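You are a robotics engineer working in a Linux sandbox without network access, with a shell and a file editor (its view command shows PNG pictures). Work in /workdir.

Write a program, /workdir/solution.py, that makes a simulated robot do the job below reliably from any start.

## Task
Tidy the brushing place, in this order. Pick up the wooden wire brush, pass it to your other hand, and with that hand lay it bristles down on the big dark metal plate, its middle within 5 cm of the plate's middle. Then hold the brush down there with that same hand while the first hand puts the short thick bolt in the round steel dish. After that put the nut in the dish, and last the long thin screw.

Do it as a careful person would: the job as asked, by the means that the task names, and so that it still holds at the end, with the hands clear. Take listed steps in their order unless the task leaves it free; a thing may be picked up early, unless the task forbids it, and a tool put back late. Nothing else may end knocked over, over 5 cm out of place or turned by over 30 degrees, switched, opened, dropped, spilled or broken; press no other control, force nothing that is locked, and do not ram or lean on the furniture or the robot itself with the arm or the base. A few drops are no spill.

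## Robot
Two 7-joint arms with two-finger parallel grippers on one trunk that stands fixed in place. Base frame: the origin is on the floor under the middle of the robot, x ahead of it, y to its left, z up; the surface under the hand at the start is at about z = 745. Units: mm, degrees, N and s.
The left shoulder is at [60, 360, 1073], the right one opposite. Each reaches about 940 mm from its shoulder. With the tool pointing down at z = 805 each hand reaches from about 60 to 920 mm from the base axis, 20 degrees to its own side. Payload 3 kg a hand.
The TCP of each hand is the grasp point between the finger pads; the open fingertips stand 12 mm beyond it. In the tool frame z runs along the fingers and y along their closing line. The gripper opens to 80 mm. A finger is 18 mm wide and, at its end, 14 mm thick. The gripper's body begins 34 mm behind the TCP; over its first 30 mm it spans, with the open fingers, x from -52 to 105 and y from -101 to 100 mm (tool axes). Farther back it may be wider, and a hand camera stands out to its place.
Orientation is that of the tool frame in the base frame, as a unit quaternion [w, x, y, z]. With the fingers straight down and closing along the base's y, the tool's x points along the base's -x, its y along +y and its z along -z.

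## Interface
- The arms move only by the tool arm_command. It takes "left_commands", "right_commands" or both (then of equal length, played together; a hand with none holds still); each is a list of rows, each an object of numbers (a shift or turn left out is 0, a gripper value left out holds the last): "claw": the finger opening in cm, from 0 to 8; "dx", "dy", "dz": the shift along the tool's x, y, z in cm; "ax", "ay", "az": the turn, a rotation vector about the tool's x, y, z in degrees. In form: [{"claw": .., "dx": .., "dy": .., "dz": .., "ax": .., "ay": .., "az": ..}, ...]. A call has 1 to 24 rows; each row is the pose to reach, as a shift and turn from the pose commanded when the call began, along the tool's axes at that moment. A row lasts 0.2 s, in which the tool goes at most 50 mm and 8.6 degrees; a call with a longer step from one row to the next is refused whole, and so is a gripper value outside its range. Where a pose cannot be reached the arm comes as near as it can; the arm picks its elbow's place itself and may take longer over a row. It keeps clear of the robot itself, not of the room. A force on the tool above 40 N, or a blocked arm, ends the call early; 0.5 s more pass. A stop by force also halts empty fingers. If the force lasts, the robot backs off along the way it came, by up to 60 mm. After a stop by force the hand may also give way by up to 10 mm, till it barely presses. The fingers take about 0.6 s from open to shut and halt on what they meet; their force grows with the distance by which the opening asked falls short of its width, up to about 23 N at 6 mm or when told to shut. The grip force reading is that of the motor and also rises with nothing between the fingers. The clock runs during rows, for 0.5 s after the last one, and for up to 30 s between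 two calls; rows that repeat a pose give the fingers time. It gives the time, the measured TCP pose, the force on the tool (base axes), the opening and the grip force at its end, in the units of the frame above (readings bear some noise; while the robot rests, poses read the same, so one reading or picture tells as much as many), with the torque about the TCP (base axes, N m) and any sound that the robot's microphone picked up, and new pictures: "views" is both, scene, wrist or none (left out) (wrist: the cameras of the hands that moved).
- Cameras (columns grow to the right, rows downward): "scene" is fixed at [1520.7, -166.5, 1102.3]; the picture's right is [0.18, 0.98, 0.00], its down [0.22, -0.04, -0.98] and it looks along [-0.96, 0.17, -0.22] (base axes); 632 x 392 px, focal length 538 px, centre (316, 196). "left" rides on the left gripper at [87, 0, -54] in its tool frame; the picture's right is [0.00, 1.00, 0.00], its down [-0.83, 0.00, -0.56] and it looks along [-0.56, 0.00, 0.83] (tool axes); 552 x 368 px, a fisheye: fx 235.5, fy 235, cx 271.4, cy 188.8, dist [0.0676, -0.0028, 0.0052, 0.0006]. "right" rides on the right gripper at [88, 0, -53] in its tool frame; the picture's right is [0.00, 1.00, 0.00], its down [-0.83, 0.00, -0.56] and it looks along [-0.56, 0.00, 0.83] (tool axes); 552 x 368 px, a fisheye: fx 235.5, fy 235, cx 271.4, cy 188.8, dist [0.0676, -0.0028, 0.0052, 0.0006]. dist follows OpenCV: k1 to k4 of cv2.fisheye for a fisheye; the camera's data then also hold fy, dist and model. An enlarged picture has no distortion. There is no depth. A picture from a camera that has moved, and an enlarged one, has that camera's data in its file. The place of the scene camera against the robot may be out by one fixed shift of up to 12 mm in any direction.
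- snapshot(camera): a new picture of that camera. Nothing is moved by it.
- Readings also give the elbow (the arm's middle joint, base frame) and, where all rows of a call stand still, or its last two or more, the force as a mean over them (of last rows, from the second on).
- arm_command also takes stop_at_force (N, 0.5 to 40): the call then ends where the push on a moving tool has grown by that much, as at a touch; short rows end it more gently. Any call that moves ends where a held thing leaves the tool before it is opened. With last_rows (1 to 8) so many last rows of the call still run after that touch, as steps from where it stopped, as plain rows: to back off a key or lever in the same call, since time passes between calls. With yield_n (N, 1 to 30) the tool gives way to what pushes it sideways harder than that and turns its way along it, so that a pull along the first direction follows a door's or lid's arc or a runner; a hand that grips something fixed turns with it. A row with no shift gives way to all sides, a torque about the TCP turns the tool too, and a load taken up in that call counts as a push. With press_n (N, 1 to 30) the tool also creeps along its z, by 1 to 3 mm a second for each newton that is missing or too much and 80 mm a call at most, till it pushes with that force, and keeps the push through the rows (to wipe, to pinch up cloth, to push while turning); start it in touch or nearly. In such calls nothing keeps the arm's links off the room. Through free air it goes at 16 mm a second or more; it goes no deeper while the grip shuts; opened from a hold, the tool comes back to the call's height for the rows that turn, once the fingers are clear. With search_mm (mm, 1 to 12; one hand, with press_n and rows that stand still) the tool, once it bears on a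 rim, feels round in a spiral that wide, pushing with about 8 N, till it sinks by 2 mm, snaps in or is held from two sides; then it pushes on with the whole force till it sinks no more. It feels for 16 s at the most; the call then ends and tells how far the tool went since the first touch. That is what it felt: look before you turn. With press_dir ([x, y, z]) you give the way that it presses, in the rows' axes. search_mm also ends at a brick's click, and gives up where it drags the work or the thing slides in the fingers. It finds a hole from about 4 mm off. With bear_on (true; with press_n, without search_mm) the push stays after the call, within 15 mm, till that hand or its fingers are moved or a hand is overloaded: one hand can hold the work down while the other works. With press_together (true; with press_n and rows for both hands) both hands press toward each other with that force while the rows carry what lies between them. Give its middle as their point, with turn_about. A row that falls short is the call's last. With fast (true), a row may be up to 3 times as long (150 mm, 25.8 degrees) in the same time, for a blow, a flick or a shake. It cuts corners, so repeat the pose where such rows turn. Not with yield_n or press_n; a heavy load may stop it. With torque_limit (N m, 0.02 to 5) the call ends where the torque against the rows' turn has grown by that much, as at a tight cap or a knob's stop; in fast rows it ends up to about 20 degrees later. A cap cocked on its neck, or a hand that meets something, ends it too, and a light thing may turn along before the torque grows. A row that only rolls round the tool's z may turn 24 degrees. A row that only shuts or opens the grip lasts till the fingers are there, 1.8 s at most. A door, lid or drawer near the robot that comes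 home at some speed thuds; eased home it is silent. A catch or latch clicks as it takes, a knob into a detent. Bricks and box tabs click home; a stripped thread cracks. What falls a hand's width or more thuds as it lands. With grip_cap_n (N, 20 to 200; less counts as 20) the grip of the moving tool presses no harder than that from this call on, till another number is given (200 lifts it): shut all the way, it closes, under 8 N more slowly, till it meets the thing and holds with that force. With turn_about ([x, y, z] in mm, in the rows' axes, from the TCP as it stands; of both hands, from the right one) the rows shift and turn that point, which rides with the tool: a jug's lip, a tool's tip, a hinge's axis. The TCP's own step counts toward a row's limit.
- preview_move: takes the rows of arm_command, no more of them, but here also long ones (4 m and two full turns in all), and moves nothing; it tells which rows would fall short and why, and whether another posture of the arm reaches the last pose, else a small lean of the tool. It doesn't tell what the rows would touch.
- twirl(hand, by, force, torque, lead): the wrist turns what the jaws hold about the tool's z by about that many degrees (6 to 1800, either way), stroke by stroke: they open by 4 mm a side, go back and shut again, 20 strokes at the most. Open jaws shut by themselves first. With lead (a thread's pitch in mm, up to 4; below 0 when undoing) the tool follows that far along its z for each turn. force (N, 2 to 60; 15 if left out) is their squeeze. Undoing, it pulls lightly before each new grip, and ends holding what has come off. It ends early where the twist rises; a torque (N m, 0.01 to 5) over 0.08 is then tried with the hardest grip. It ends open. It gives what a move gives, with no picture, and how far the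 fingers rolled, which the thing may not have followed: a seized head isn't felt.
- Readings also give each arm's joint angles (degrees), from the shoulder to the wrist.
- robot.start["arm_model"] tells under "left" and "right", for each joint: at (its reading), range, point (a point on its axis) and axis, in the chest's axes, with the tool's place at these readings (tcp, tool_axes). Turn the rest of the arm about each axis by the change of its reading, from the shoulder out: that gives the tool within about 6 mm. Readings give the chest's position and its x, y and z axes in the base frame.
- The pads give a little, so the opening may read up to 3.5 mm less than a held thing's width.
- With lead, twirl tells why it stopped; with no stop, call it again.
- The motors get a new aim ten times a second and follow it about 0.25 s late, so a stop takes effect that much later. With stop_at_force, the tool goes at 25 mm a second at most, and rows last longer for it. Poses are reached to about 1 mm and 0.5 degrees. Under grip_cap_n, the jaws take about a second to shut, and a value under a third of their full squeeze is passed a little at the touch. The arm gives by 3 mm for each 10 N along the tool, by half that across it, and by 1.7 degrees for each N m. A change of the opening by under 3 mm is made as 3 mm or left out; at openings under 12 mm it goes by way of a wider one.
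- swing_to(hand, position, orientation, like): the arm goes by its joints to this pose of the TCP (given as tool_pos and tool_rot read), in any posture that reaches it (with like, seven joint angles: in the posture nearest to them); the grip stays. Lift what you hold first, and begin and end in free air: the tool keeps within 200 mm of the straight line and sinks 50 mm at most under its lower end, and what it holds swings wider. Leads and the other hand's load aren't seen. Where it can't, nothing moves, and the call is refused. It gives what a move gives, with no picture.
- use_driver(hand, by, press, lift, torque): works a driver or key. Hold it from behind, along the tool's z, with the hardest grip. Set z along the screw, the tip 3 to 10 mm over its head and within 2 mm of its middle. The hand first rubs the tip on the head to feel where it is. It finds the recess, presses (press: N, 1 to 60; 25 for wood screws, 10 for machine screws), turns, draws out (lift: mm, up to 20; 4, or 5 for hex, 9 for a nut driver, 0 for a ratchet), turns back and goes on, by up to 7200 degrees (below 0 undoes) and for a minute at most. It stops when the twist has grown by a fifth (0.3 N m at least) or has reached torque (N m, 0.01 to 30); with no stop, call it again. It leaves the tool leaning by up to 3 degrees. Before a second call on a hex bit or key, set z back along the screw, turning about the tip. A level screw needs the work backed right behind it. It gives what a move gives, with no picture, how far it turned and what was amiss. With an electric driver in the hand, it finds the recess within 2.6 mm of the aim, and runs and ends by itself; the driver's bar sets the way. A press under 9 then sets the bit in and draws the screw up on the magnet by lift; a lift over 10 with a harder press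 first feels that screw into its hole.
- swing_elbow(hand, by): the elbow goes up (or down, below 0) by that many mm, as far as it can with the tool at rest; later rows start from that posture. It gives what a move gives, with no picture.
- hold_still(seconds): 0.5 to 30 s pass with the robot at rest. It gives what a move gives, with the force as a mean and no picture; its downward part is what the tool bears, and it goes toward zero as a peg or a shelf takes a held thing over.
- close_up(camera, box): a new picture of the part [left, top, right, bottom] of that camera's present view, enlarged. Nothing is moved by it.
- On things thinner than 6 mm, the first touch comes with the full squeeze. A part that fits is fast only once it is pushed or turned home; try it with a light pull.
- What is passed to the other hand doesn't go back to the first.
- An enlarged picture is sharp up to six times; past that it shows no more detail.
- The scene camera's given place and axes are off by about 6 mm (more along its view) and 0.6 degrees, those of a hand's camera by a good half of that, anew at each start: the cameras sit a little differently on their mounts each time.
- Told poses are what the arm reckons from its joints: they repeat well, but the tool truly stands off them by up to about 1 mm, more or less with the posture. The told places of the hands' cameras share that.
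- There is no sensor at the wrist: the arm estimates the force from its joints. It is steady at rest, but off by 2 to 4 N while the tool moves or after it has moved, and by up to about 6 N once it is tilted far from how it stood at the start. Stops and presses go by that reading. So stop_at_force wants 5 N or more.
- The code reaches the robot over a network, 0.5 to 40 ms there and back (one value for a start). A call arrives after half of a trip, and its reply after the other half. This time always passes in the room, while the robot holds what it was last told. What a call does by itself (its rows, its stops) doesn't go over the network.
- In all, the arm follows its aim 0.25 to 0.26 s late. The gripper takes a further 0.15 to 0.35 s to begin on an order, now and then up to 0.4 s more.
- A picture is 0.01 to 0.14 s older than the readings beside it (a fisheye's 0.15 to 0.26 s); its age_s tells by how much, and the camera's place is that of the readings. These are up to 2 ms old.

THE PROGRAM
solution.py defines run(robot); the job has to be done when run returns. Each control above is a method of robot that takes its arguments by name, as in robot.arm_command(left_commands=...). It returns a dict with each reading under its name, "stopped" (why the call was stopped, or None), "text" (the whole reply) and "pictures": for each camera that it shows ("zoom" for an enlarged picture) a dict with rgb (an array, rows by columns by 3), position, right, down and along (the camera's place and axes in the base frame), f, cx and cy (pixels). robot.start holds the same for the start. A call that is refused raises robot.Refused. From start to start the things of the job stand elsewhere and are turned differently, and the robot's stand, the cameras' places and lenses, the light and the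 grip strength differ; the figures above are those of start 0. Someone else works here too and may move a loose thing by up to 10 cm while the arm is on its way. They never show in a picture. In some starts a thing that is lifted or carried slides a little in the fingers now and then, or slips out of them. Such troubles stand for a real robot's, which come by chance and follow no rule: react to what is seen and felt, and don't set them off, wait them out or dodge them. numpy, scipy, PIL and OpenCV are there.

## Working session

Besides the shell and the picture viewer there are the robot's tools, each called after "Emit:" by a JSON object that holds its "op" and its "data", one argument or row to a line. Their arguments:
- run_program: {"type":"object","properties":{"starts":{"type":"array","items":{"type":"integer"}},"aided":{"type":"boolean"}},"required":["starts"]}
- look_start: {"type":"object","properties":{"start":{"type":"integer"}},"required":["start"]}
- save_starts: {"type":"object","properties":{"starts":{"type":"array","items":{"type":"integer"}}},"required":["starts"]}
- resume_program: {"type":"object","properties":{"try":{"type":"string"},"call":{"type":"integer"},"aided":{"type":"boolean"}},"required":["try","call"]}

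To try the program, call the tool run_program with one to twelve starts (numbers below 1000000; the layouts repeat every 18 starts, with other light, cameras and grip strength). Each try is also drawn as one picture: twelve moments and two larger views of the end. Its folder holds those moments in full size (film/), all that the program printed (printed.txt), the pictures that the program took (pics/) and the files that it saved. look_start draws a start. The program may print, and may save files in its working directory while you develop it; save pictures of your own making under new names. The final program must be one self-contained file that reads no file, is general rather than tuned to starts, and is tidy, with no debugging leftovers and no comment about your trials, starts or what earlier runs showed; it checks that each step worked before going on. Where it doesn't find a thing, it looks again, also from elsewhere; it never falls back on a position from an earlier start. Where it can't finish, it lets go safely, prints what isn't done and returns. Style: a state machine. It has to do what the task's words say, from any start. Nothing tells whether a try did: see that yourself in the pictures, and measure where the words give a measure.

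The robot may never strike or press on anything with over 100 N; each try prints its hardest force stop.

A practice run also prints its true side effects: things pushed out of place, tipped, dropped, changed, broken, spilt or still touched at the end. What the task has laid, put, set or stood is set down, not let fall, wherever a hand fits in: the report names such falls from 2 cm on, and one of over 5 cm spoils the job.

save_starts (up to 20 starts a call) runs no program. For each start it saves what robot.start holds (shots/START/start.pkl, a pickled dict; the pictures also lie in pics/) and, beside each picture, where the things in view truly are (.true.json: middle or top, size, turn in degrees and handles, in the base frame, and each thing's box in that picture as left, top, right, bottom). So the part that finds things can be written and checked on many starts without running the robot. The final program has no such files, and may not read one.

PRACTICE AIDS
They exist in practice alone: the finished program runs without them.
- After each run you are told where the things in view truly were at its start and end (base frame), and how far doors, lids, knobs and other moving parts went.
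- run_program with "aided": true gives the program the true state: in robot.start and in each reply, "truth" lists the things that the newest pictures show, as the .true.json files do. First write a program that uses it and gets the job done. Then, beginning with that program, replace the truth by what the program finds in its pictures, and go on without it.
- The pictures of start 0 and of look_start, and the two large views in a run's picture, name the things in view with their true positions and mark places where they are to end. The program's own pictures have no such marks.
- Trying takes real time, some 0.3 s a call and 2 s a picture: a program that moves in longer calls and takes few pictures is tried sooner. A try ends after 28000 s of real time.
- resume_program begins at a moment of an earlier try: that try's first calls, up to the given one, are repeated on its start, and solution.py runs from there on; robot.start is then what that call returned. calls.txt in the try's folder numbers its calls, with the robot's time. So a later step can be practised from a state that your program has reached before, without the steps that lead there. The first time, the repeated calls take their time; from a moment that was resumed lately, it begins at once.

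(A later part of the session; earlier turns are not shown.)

View /tmp/m0.png

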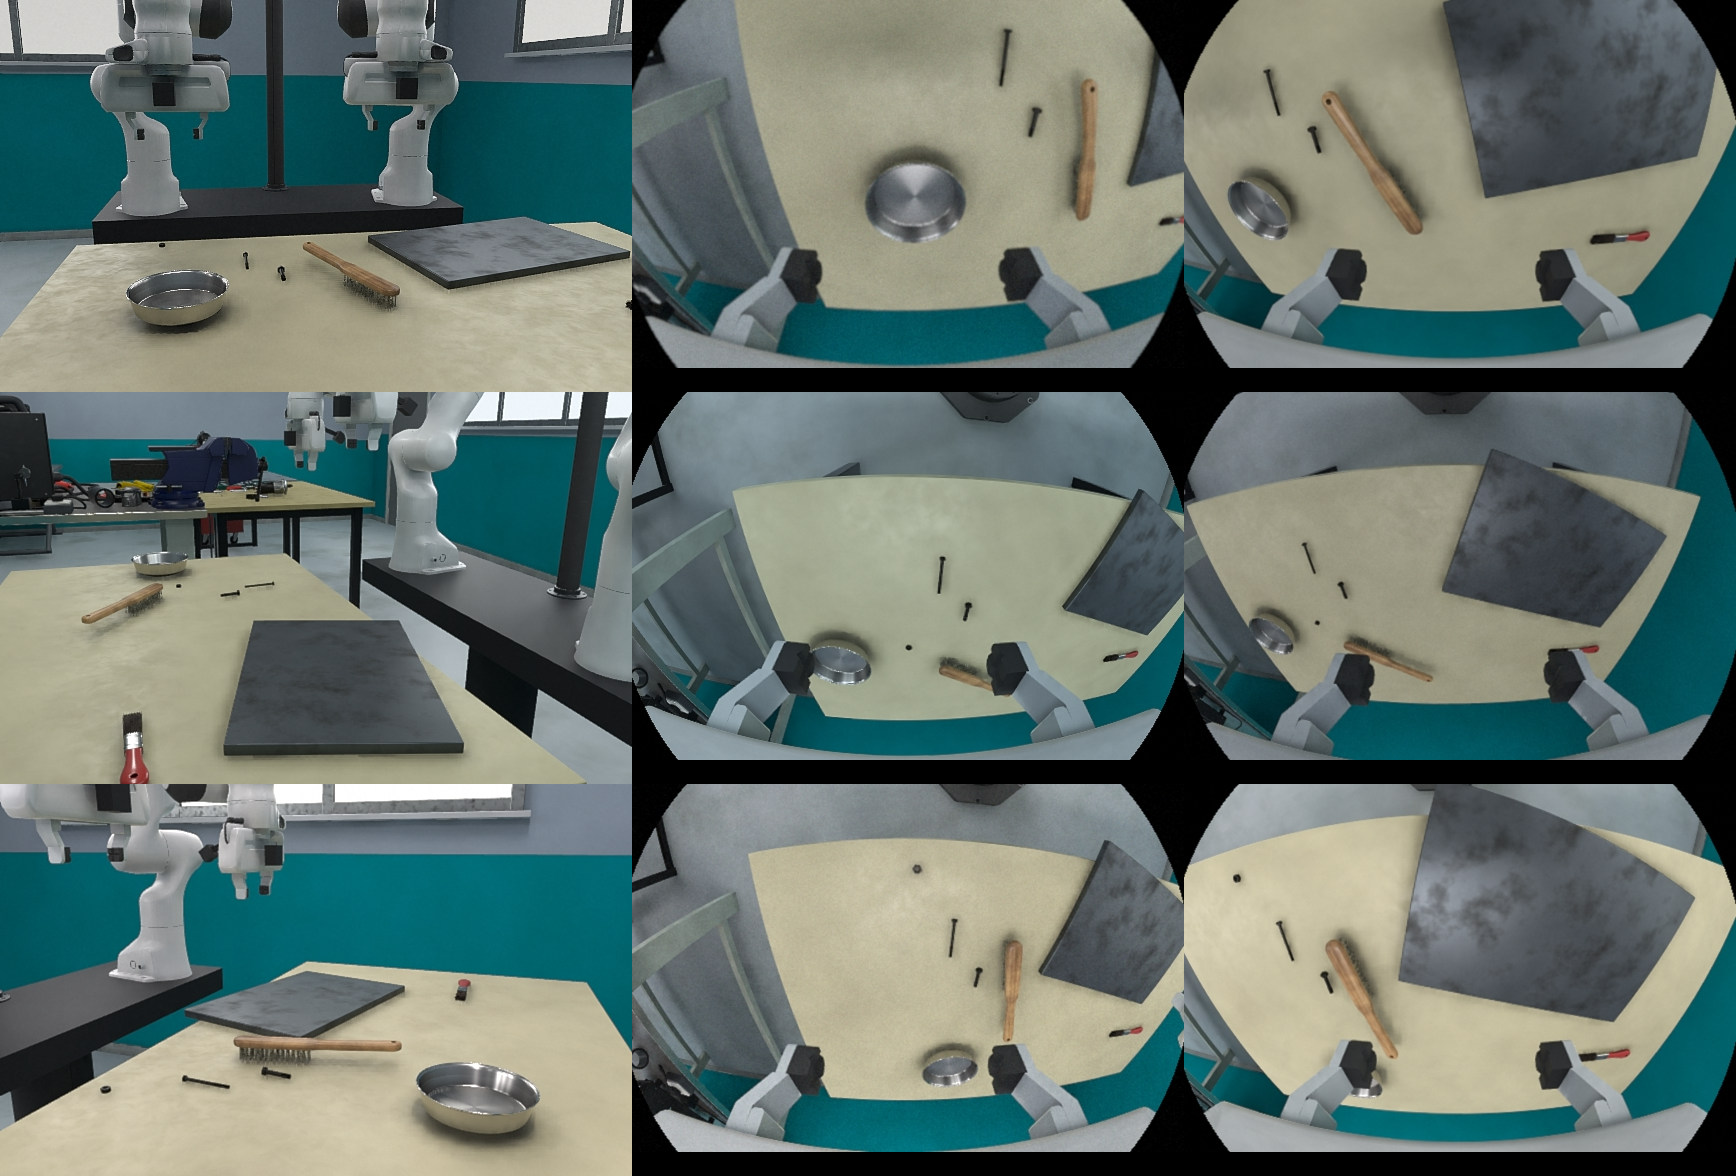

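View /tmp/m3.png

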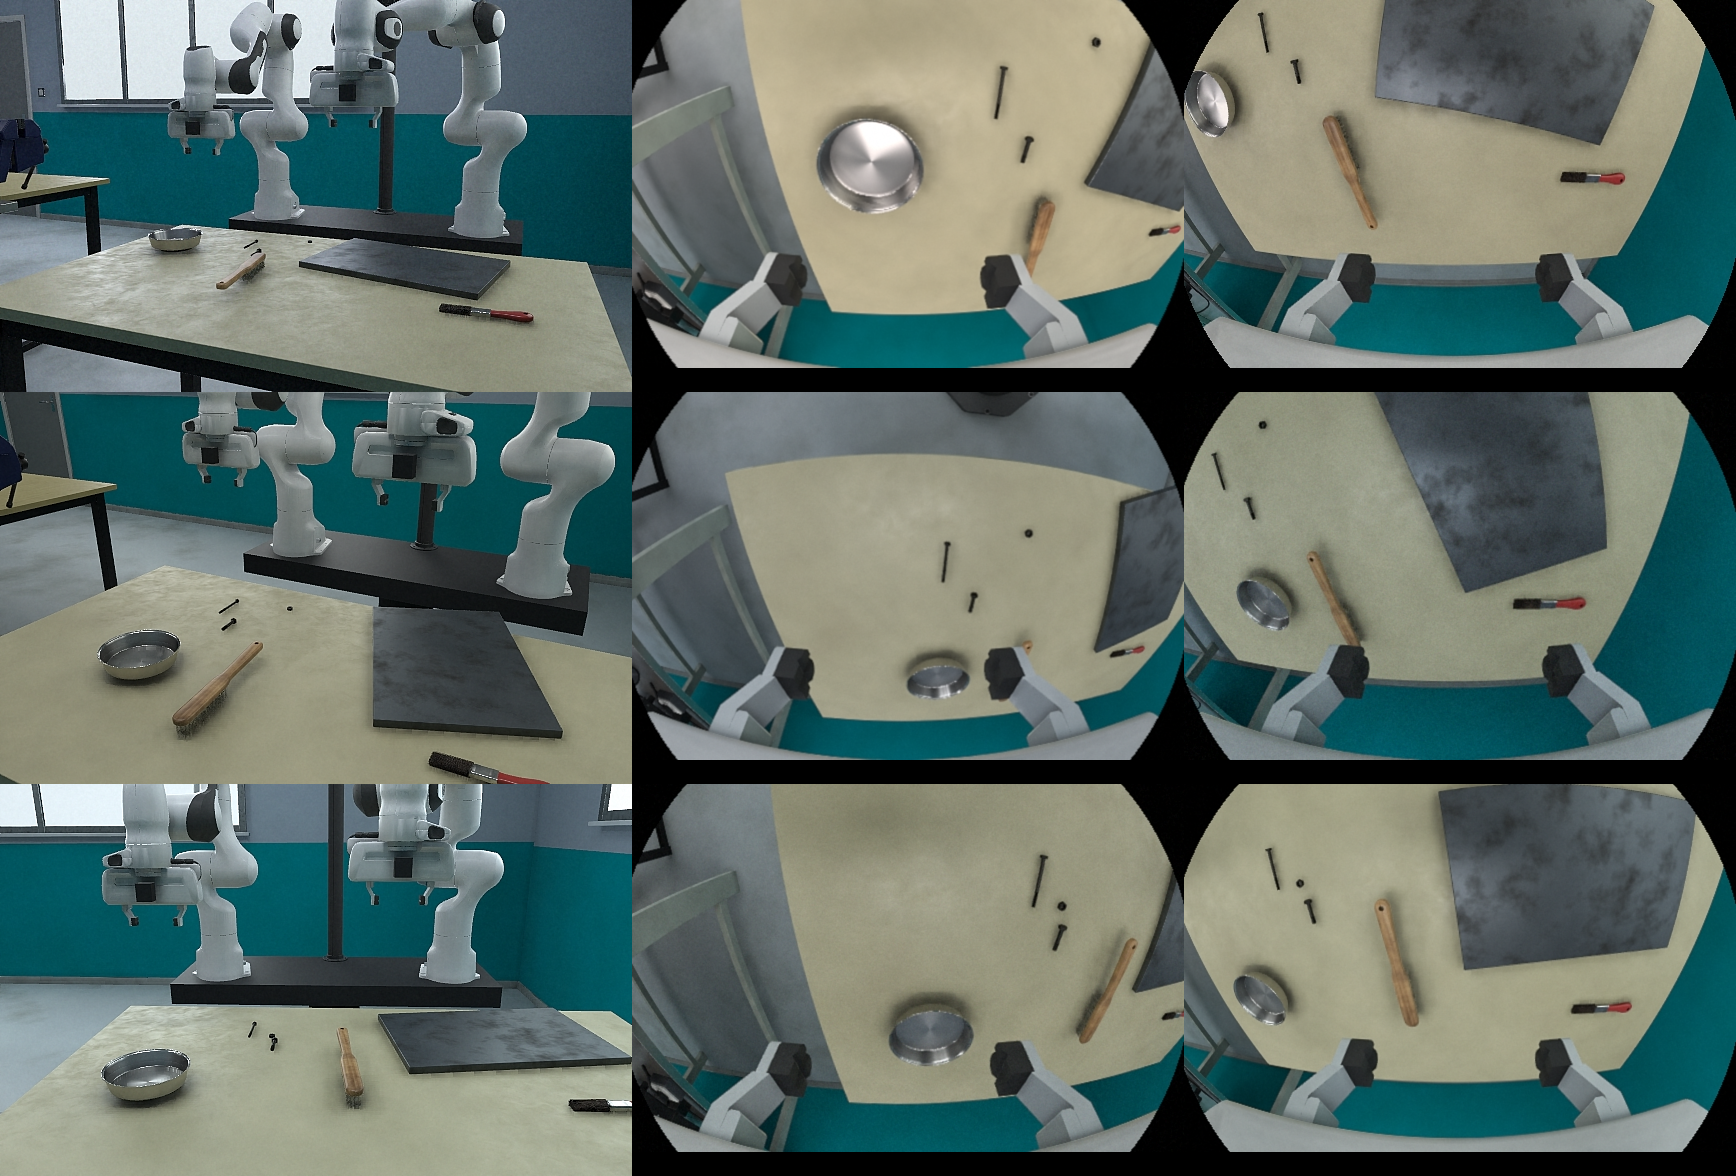

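View /tmp/m6.png

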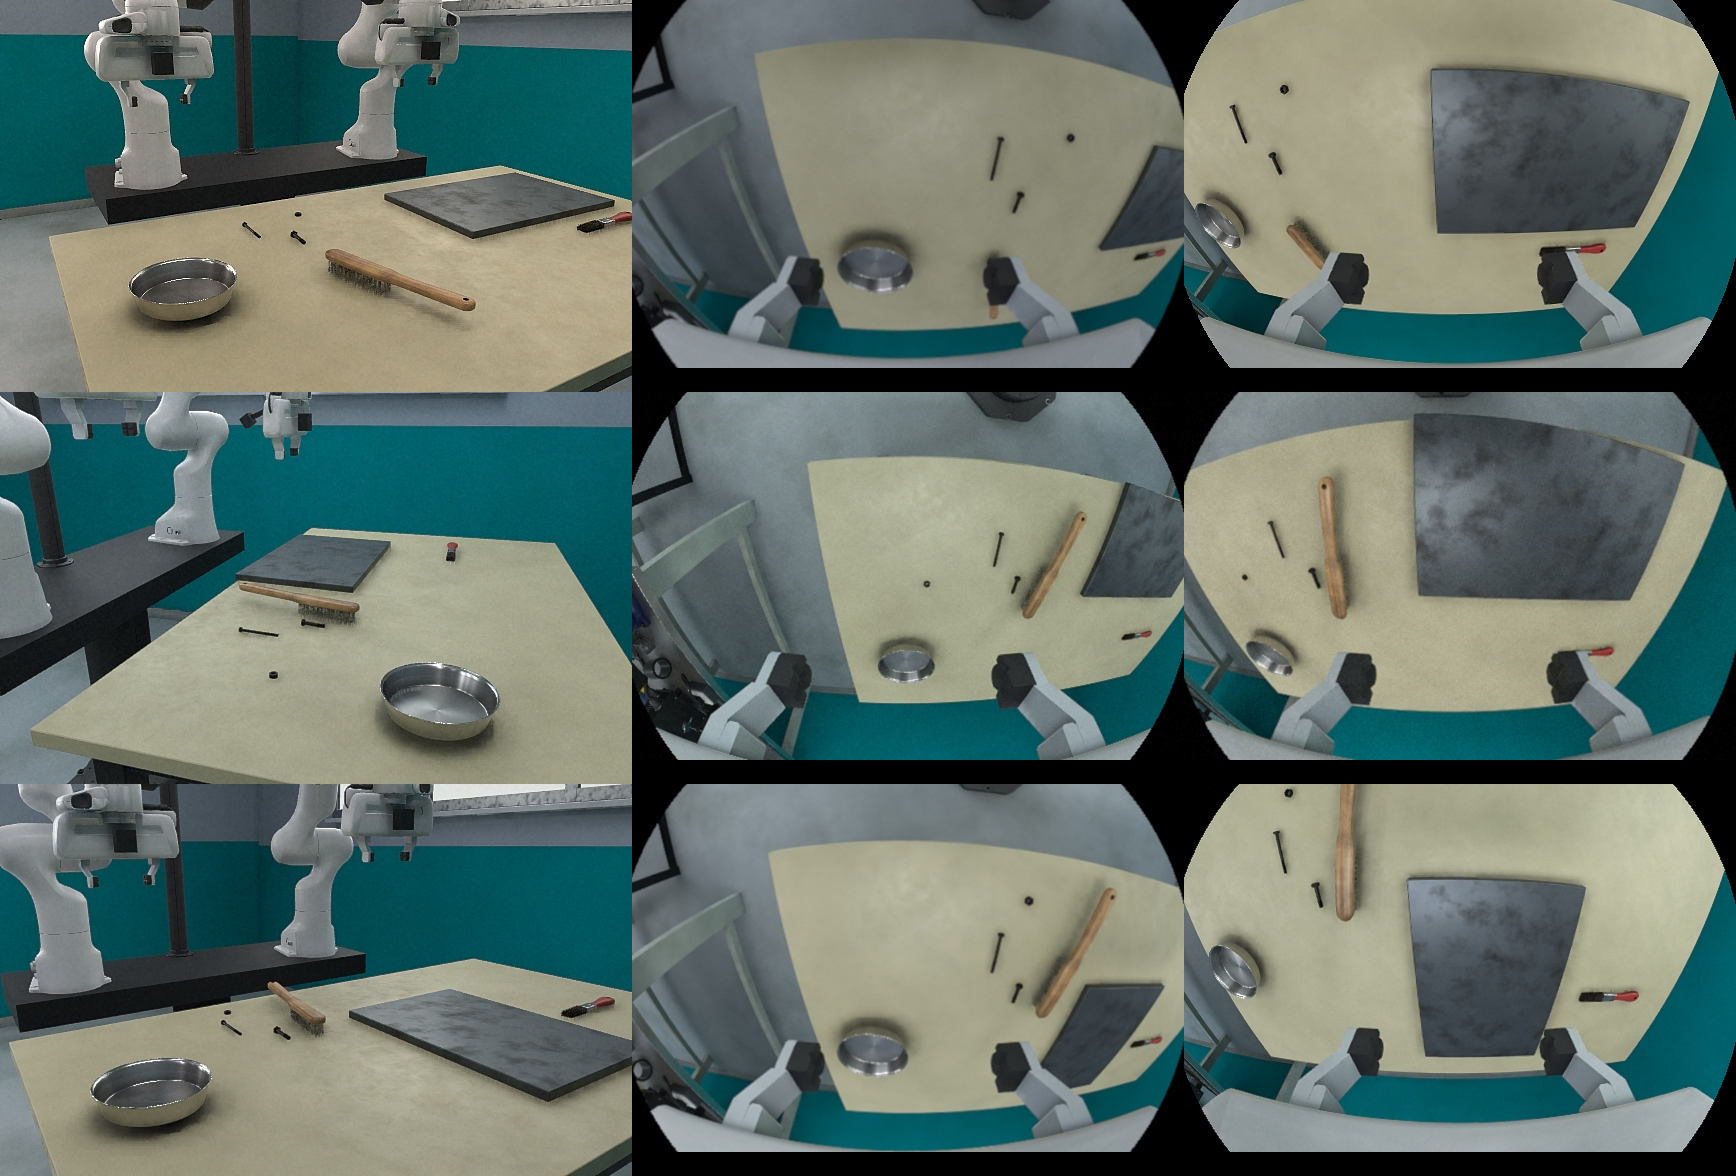

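View /tmp/m9.png

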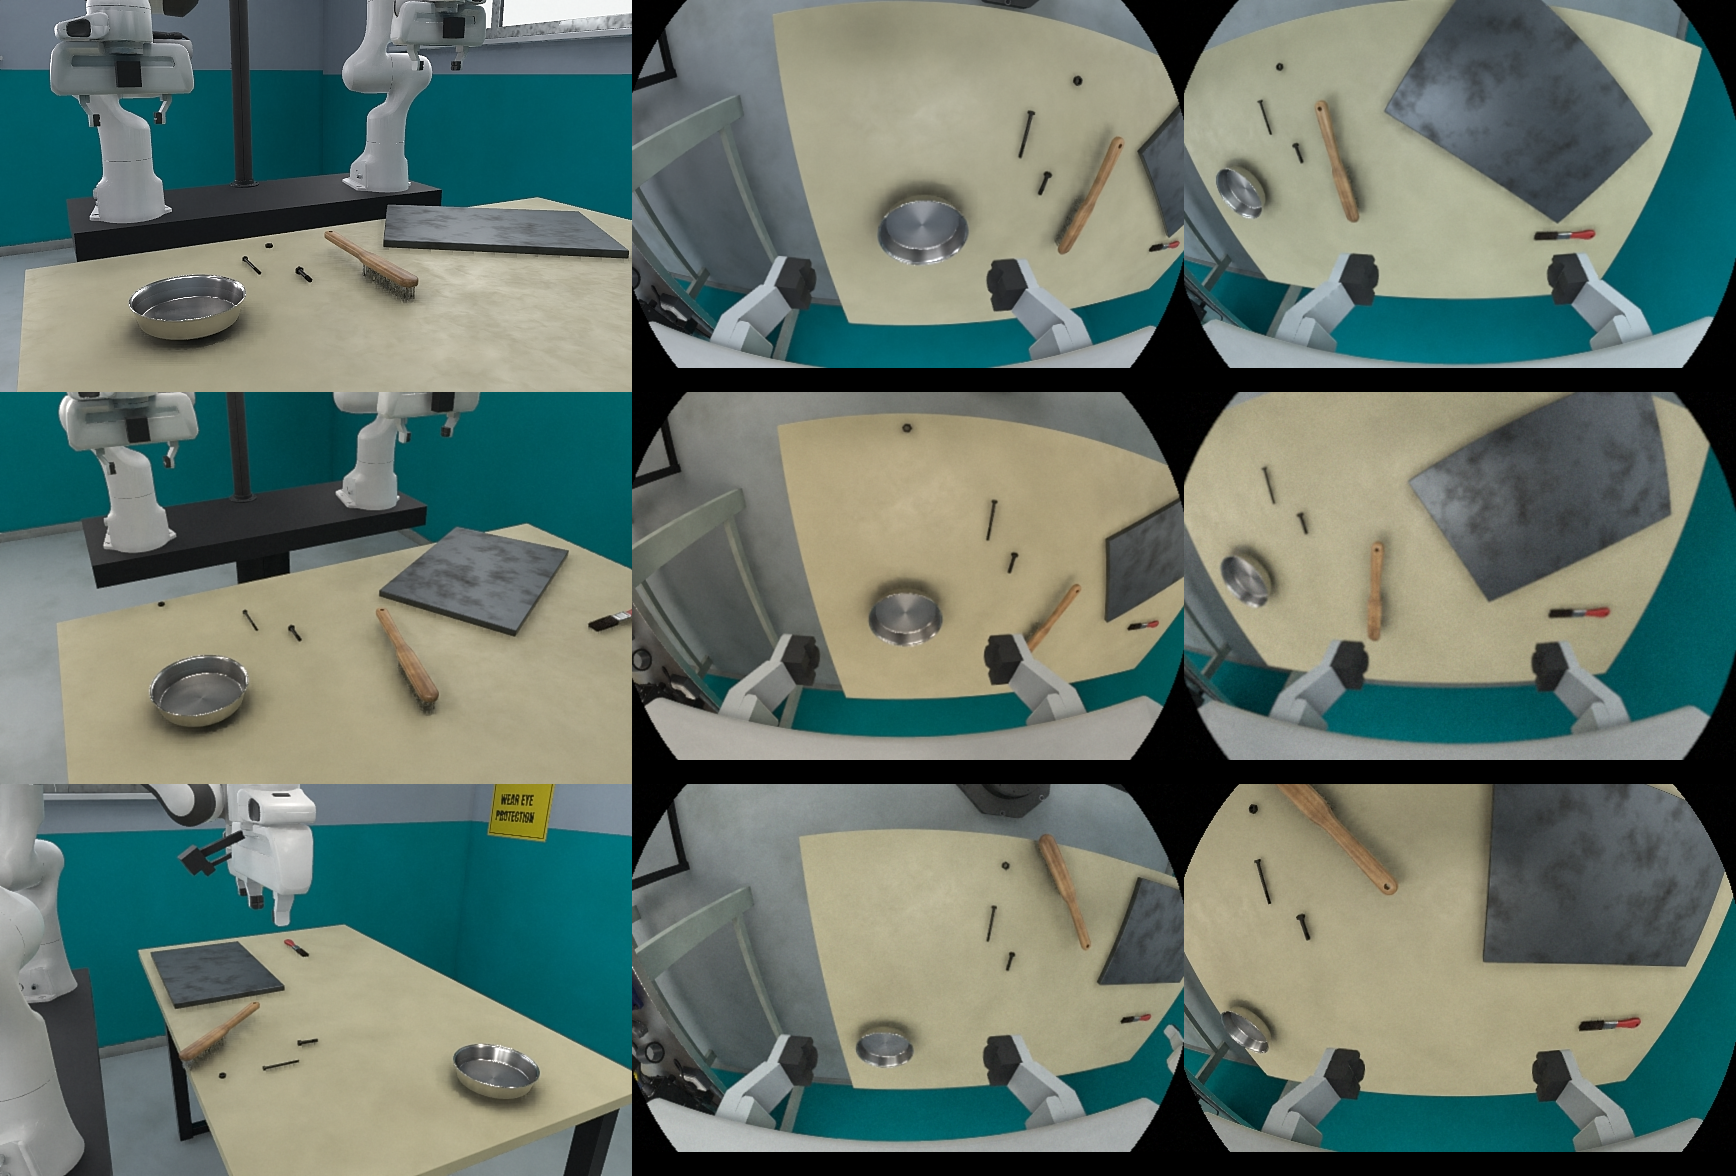

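View /tmp/m12.png

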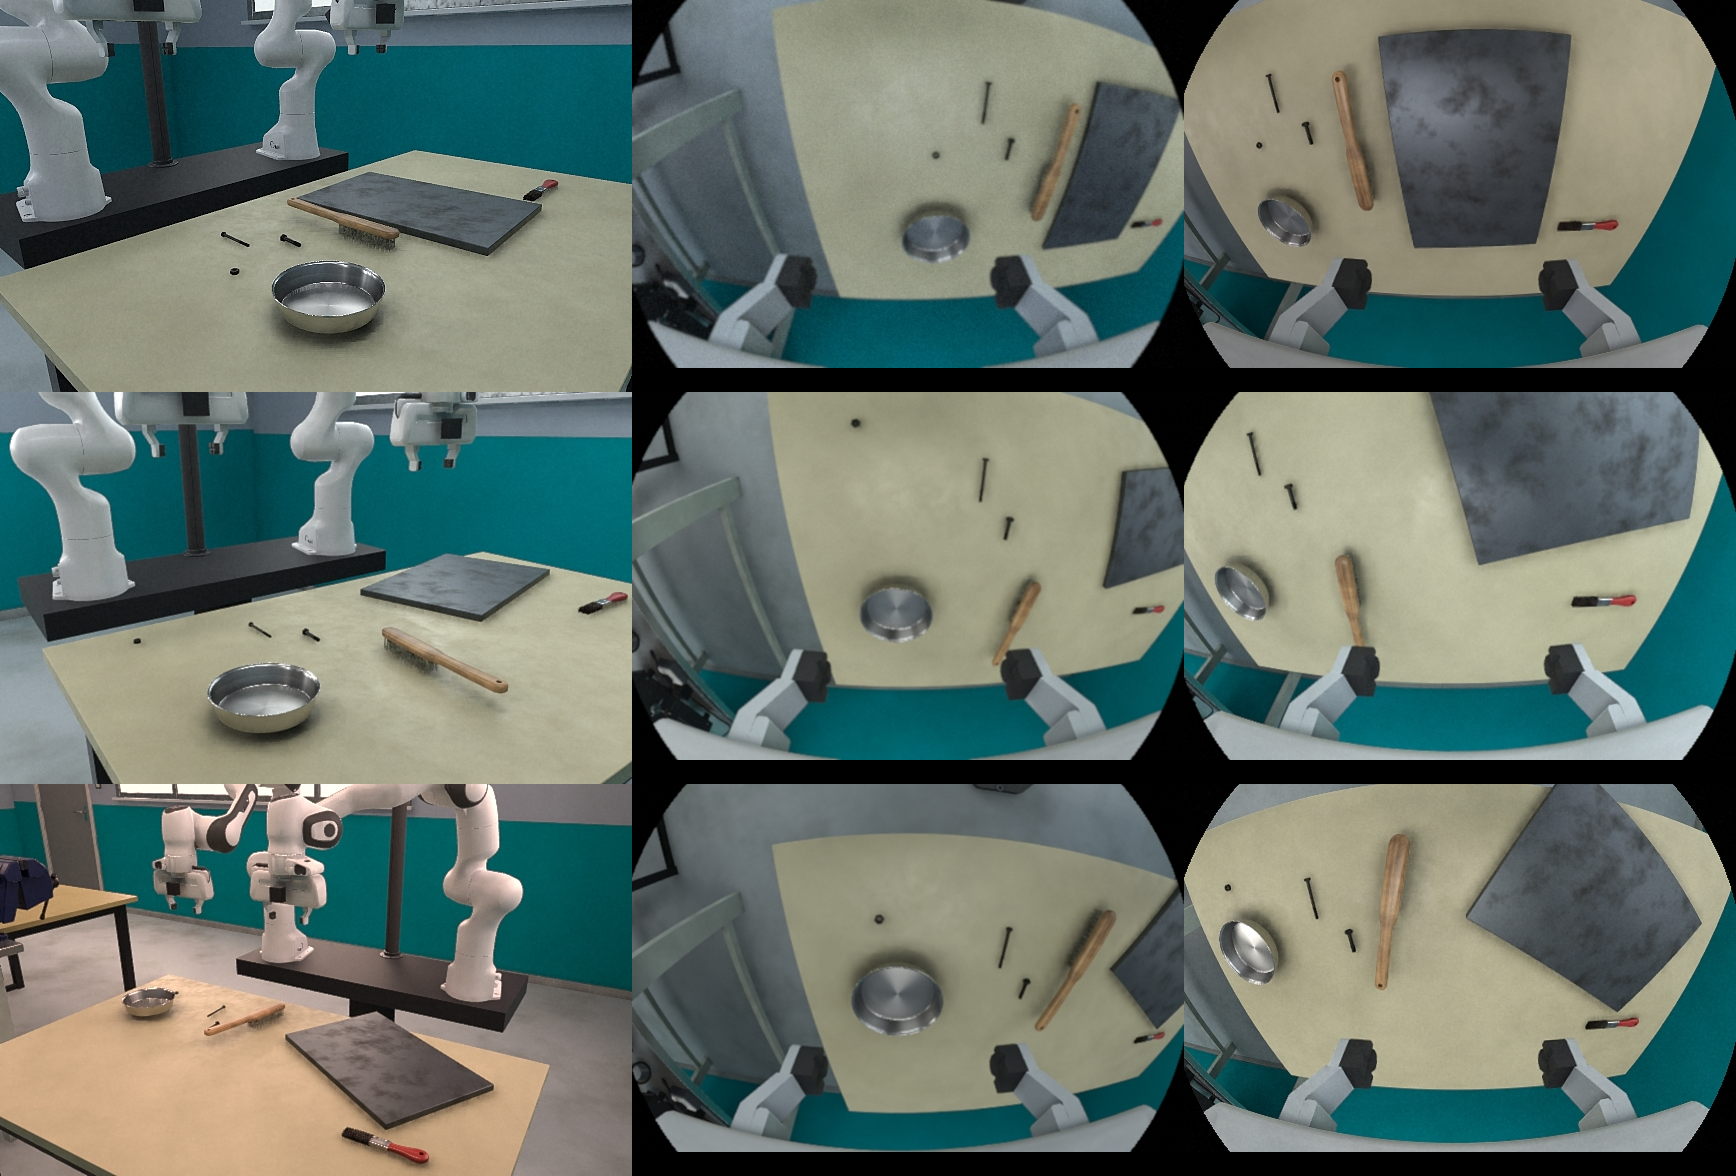

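View /tmp/m15.png

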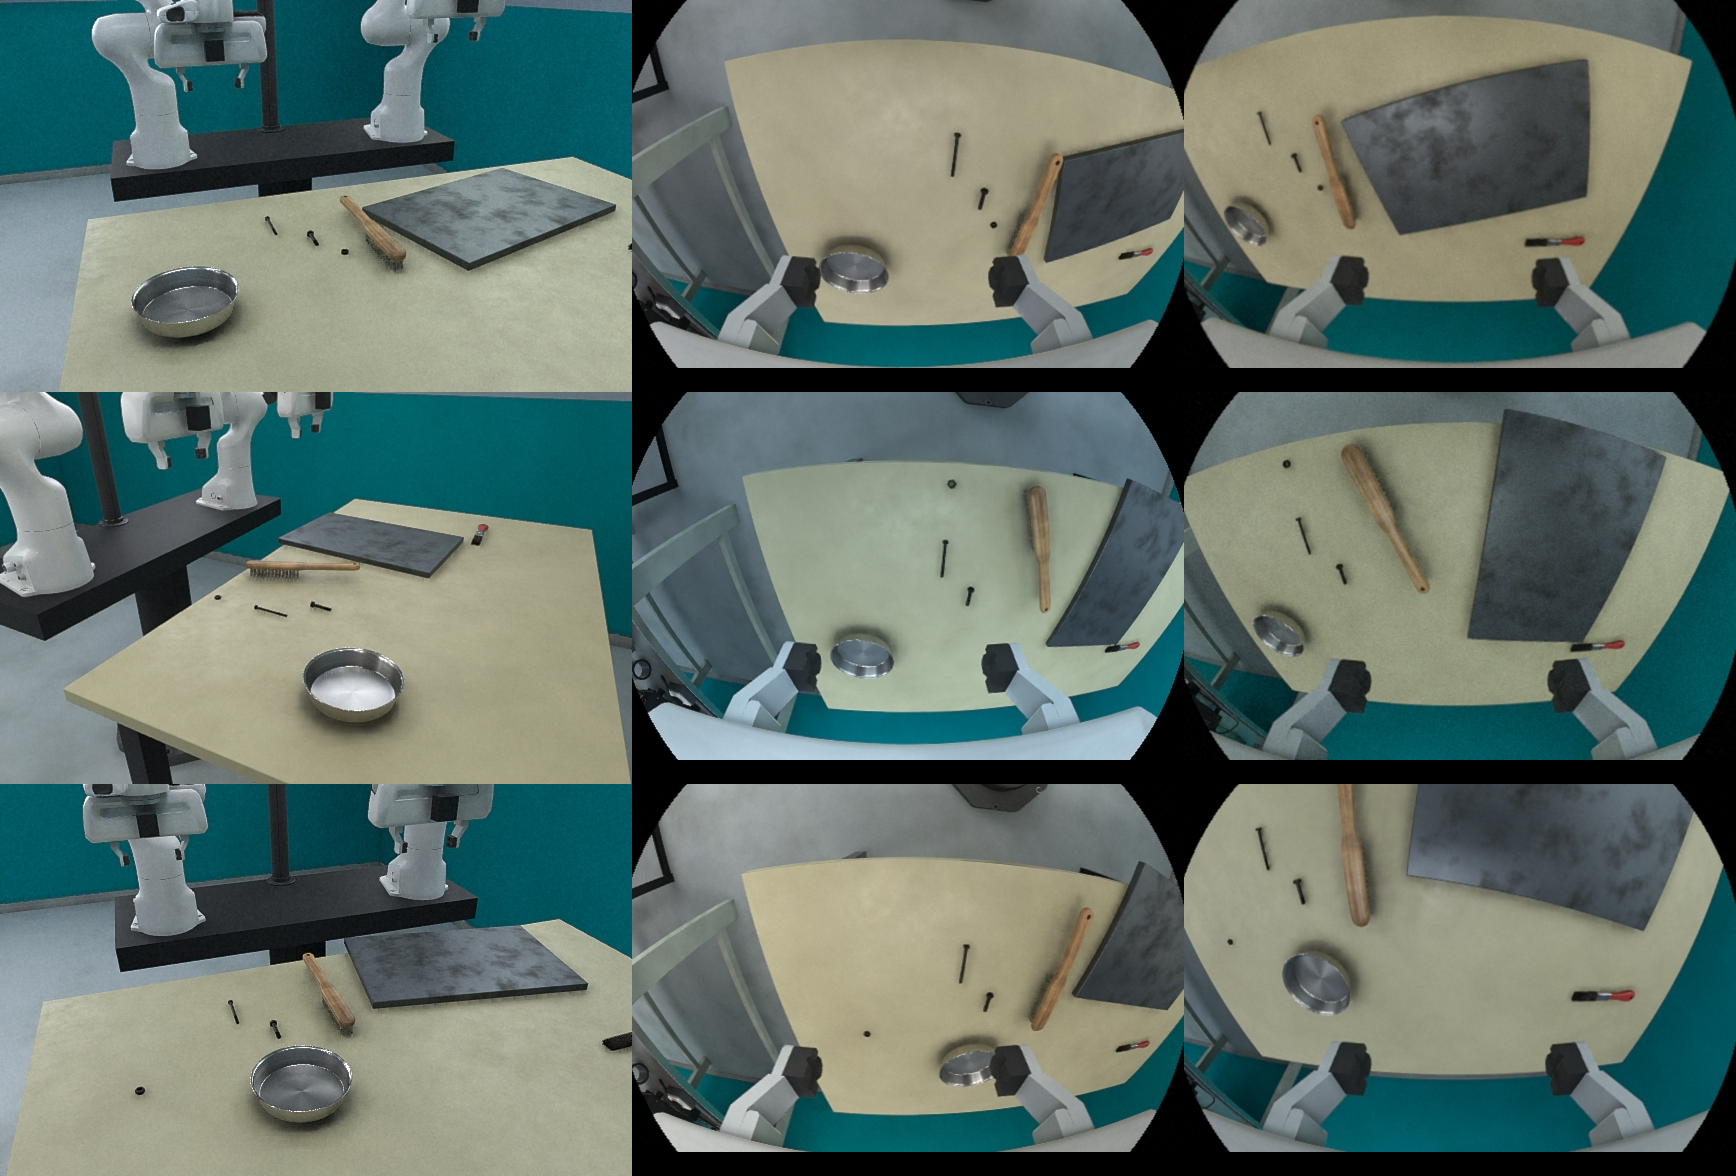

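```bash
mkdir -p /workdir/dev; cd /workdir; cat > dev/base.py <<'E'
import numpy as np, cv2, math, pickle
from scipy.spatial.transform import Rotation as Rot

def rot_of(q): return Rot.from_quat([q[1],q[2],q[3],q[0]]).as_matrix()
def down(heading, lean=0.0):
    """tool x toward heading (deg), z down; lean>0 leans the body toward the camera side"""
    h=math.radians(heading); x=np.array([math.cos(h),math.sin(h),0]); z=np.array([0,0,-1.0]); y=np.cross(z,x)
    return np.column_stack([x,y,z])@Rot.from_euler('y',-lean,degrees=True).as_matrix()
class B:
    def __init__(s,robot): s.r=robot; s.last=robot.start
    def pose(s,h): return np.array(s.last[h+'_tool_pos']),rot_of(s.last[h+'_tool_rot'])
    def row(s,h,p,R,claw=None):
        p0,R0=s.pose(h); d=R0.T@(np.array(p)-p0)/10; a=Rot.from_matrix(R0.T@R).as_rotvec(degrees=True)
        r=dict(dx=d[0],dy=d[1],dz=d[2],ax=a[0],ay=a[1],az=a[2]); r={k:float(v) for k,v in r.items()}
        if claw is not None: r['claw']=claw/10
        return r
    def move(s,h,p,R=None,claw=None,step=35,turn=7.5,**kw):
        while True:
            p0,R0=s.pose(h)
            if R is None: R=R0
            p=np.array(p,float); rv=Rot.from_matrix(R0.T@R).as_rotvec()
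            n=max(1,math.ceil(np.linalg.norm(p-p0)/step),math.ceil(np.degrees(np.linalg.norm(rv))/turn))
            rows=[s.row(h,p0+(p-p0)*i/n,R0@Rot.from_rotvec(rv*i/n).as_matrix(),claw) for i in range(1,min(n,24)+1)]
            s.last=s.r.arm_command(**{h+'_commands':rows},**kw)
            if n<=24 or s.last['stopped']: break
        p1,R1=s.pose(h)
        print('move',h,p.round(1),'err',(p1-p).round(1),round(np.degrees(Rot.from_matrix(R1.T@R).magnitude()),1),s.last['stopped'],'F',s.last[h+'_wrist_force'],'T',s.last[h+'_wrist_torque'],'w',s.last[h+'_grip_width'],s.last[h+'_joint angles'])
        return s.last
    def grip(s,h,w,n=3,**kw):
        s.last=s.r.arm_command(**{h+'_commands':[dict(claw=w/10)]*n},**kw)
        print('grip',h,w,s.last[h+'_grip_width'],s.last[h+'_grasp_force'],s.last['t'],s.last['stopped'])
        return s.last
def thing(rep,name):
    for t in rep['truth']:
        if t['name']==name: return t
E
cat > dev/p1.py <<'E'
def run(robot):
    b=B(robot)
    print(robot.start.keys()); print(robot.start['truth'])
    r=robot.preview_move(right_commands=[b.row('right',[900,-200,780],down(180))]); print(r)
    r=robot.preview_move(right_commands=[b.row('right',[800,-200,780],down(180))]); print(r['text'])
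    c=np.array([671,36,778.]); yaw=22; u=np.array([math.cos(math.radians(yaw)),math.sin(math.radians(yaw)),0])
    b.move('left',[550,350,1050],down(180))
    g=c-20*u
    r=b.move('right',g+[0,0,150]+40*u,down(180+yaw),claw=50,views='wrist'); print(r['text']); print(r.keys())
    r=robot.close_up(camera='right',box=[176,20,376,300]); print(r['text']); print({k:(v if k!='rgb' else v.shape) for k,v in r['pictures']['zoom'].items()})
    b.move('right',g+[0,0,50],down(180+yaw,10))
    b.move('right',g,down(180+yaw,10),stop_at_force=8,views='wrist')
    b.grip('right',0)
    b.move('right',g+[0,0,60],down(180+yaw,10),views='both')
    print(b.last['truth'])
    print(robot.hold_still(seconds=1)['text'])
    H=np.array([600,-60,850.])
    b.move('right',H,down(270,10),views='both'); print(b.last['truth'])
    r=robot.close_up(camera='scene',box=[170,100,470,290])
    b.move('left',H+[0,200,80],down(90,10),claw=60,views='wrist')
    for d in [160,140,130,120,110,100,90,80]:
        r=robot.preview_move(left_commands=[b.row('left',H+[0,d,60],down(90,10)),b.row('left',H+[0,d,0],down(90,10))]); print(d,r['text'])
    b.move('left',H+[0,130,60],down(90,10),views='both')
    b.move('left',H+[0,130,0],down(90,10),views='both',stop_at_force=8)
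    r=robot.close_up(camera='scene',box=[170,50,470,290])
E
cat dev/base.py dev/p1.py > solution.py
```

```text
(no output)
```

Emit:
{"op": "run_program", "data": {
  "starts": [0],
  "aided": true
}}

```text
start 0: the program ran to its end; ended at 22 s after 24 calls; force stops 0; side effects: wire brush is still touched; picture: runs/002_start0/film.png
truly, at the start (base frame, mm): wire brush middle [671.0, 36.0, 765.0], turned 22.0 degrees; cast plate middle [539.0, 383.0, 753.0], turned 103.0 degrees; short bolt middle [622.0, -70.0, 750.0], turned -90.0 degrees; steel parts dish middle [748.0, -241.0, 766.0], turned 138.0 degrees; steel nut middle [408.0, -300.0, 748.0], turned 65.0 degrees; 75 mm screw middle [538.0, -130.0, 749.0], turned -90.0 degrees
truly, at the end (base frame, mm): wire brush middle [600.0, -41.0, 835.0], turned 90.0 degrees; cast plate middle [539.0, 383.0, 753.0], turned 103.0 degrees; short bolt middle [622.0, -70.0, 750.0], turned -90.0 degrees; steel parts dish middle [748.0, -241.0, 766.0], turned 138.0 degrees; steel nut middle [408.0, -300.0, 748.0], turned 65.0 degrees; 75 mm screw middle [538.0, -130.0, 749.0], turned -90.0 degrees
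oot_top_z': [743.0, 755.0]}]
t: 12.4
left_tool_pos: [549.9, 350.0, 1050.2]
left_tool_rot: [0.0, 0.0, 1.0, 0.0]
left_wrist_force: [0.6, 0.4, 2.0]
left_mean force: [0.43, 0.37, 1.97]
left_wrist_torque: [-0.12, -0.02, -0.12]
left_grip_width: 79.9
left_grasp_force: 0.1
left_joint angles: [7.3, -8.5, -6.0, 131.5, -1.1, 57.0, 2.0]
left_elbow: [94.9, 363.9, 1397.9]
right_tool_pos: [652.3, 28.5, 837.8]
right_tool_rot: [0.084, -0.189, 0.978, 0.014]
right_wrist_force: [0.7, 0.8, -0.8]
right_mean force: [0.53, 0.41, -0.93]
right_wrist_torque: [-0.18, 0.26, 0.04]
right_grip_width: 20.1
right_grasp_force: 23.6
right_joint angles: [25.6, 41.3, 8.7, 96.9, -14.2, 33.2, 21.0]
right_elbow: [298.0, -232.1, 1256.0]
chest position: [0.1, 0.1, 1073.0]
chest axes: [[1.0, 0.0, 0.0], [0.0, 1.0, 0.0], [0.0, 0.0, 1.0]]
move right [600. -60. 850.] err [ 0.2 -0.3 -0.1] 0.7 None F [0.9, 1.3, -1.8] T [-0.02, 0.32, 0.07] w 20.1 [-5.6, 33.6, 33.5, 116.1, -16.8, 31.5, -53.3]
[{'name': 'wire brush', 'centre': [600.0, -41.0, 835.0], 'size': [266.0, 30.0, 40.0], 'yaw': 91.0, 'tilt': 12, 'foot_top_z': [787.0, 882.0], 'handles': [[601.0, -113.0, 863.0]]}, {'name': 'cast plate', 'centre': [539.0, 383.0, 753.0], 'size': [440.0, 290.0, 16.0], 'yaw': 103.0, 'tilt': 0, 'foot_top_z': [745.0, 761.0]}, {'name': 'short bolt', 'centre': [622.0, -70.0, 750.0], 'size': [15.0, 13.0, 45.0], 'yaw': -90.0, 'tilt': 94, 'foot_top_z': [742.0, 758.0]}, {'name': 'steel parts dish', 'centre': [748.0, -241.0, 766.0], 'size': [150.0, 146.0, 42.0], 'yaw': 138.0, 'tilt': 0, 'foot_top_z': [745.0, 787.0]}, {'name': 'steel nut', 'centre': [408.0, -300.0, 748.0], 'size': [15.0, 13.0, 6.0], 'yaw': 65.0, 'tilt': 0, 'foot_top_z': [745.0, 751.0]}, {'name': '75 mm screw', 'centre': [538.0, -130.0, 749.0], 'size': [11.0, 10.0, 75.0], 'yaw': -90.0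, 'tilt': 92, 'foot_top_z': [743.0, 755.0]}]
move left [600. 140. 930.] err [0.2 0.  0.5] 0.1 None F [0.5, -2.2, 0.5] T [0.16, 0.02, -0.01] w 59.8 [15.0, 15.2, 5.6, 122.0, 12.2, 40.1, -78.9]
160 every row is in reach
140 every row is in reach
130 every row is in reach
120 every row is in reach
110 every row is in reach
100 every row is in reach
90 every row is in reach
80 every row is in reach
move left [600.  70. 910.] err [ 0.2 -0.4 -0.7] 0.2 None F [1.7, 1.1, -0.7] T [-0.22, 0.14, -0.02] w 59.8 [19.8, 21.3, 7.3, 116.7, 10.0, 38.1, -71.0]
move left [600.  70. 850.] err [-0.2  0.2  0.3] 0.1 None F [-0.4, -1.1, 0.5] T [0.08, -0.07, 0.01] w 59.8 [19.5, 27.9, 7.8, 117.0, 10.1, 31.3, -72.1]
```

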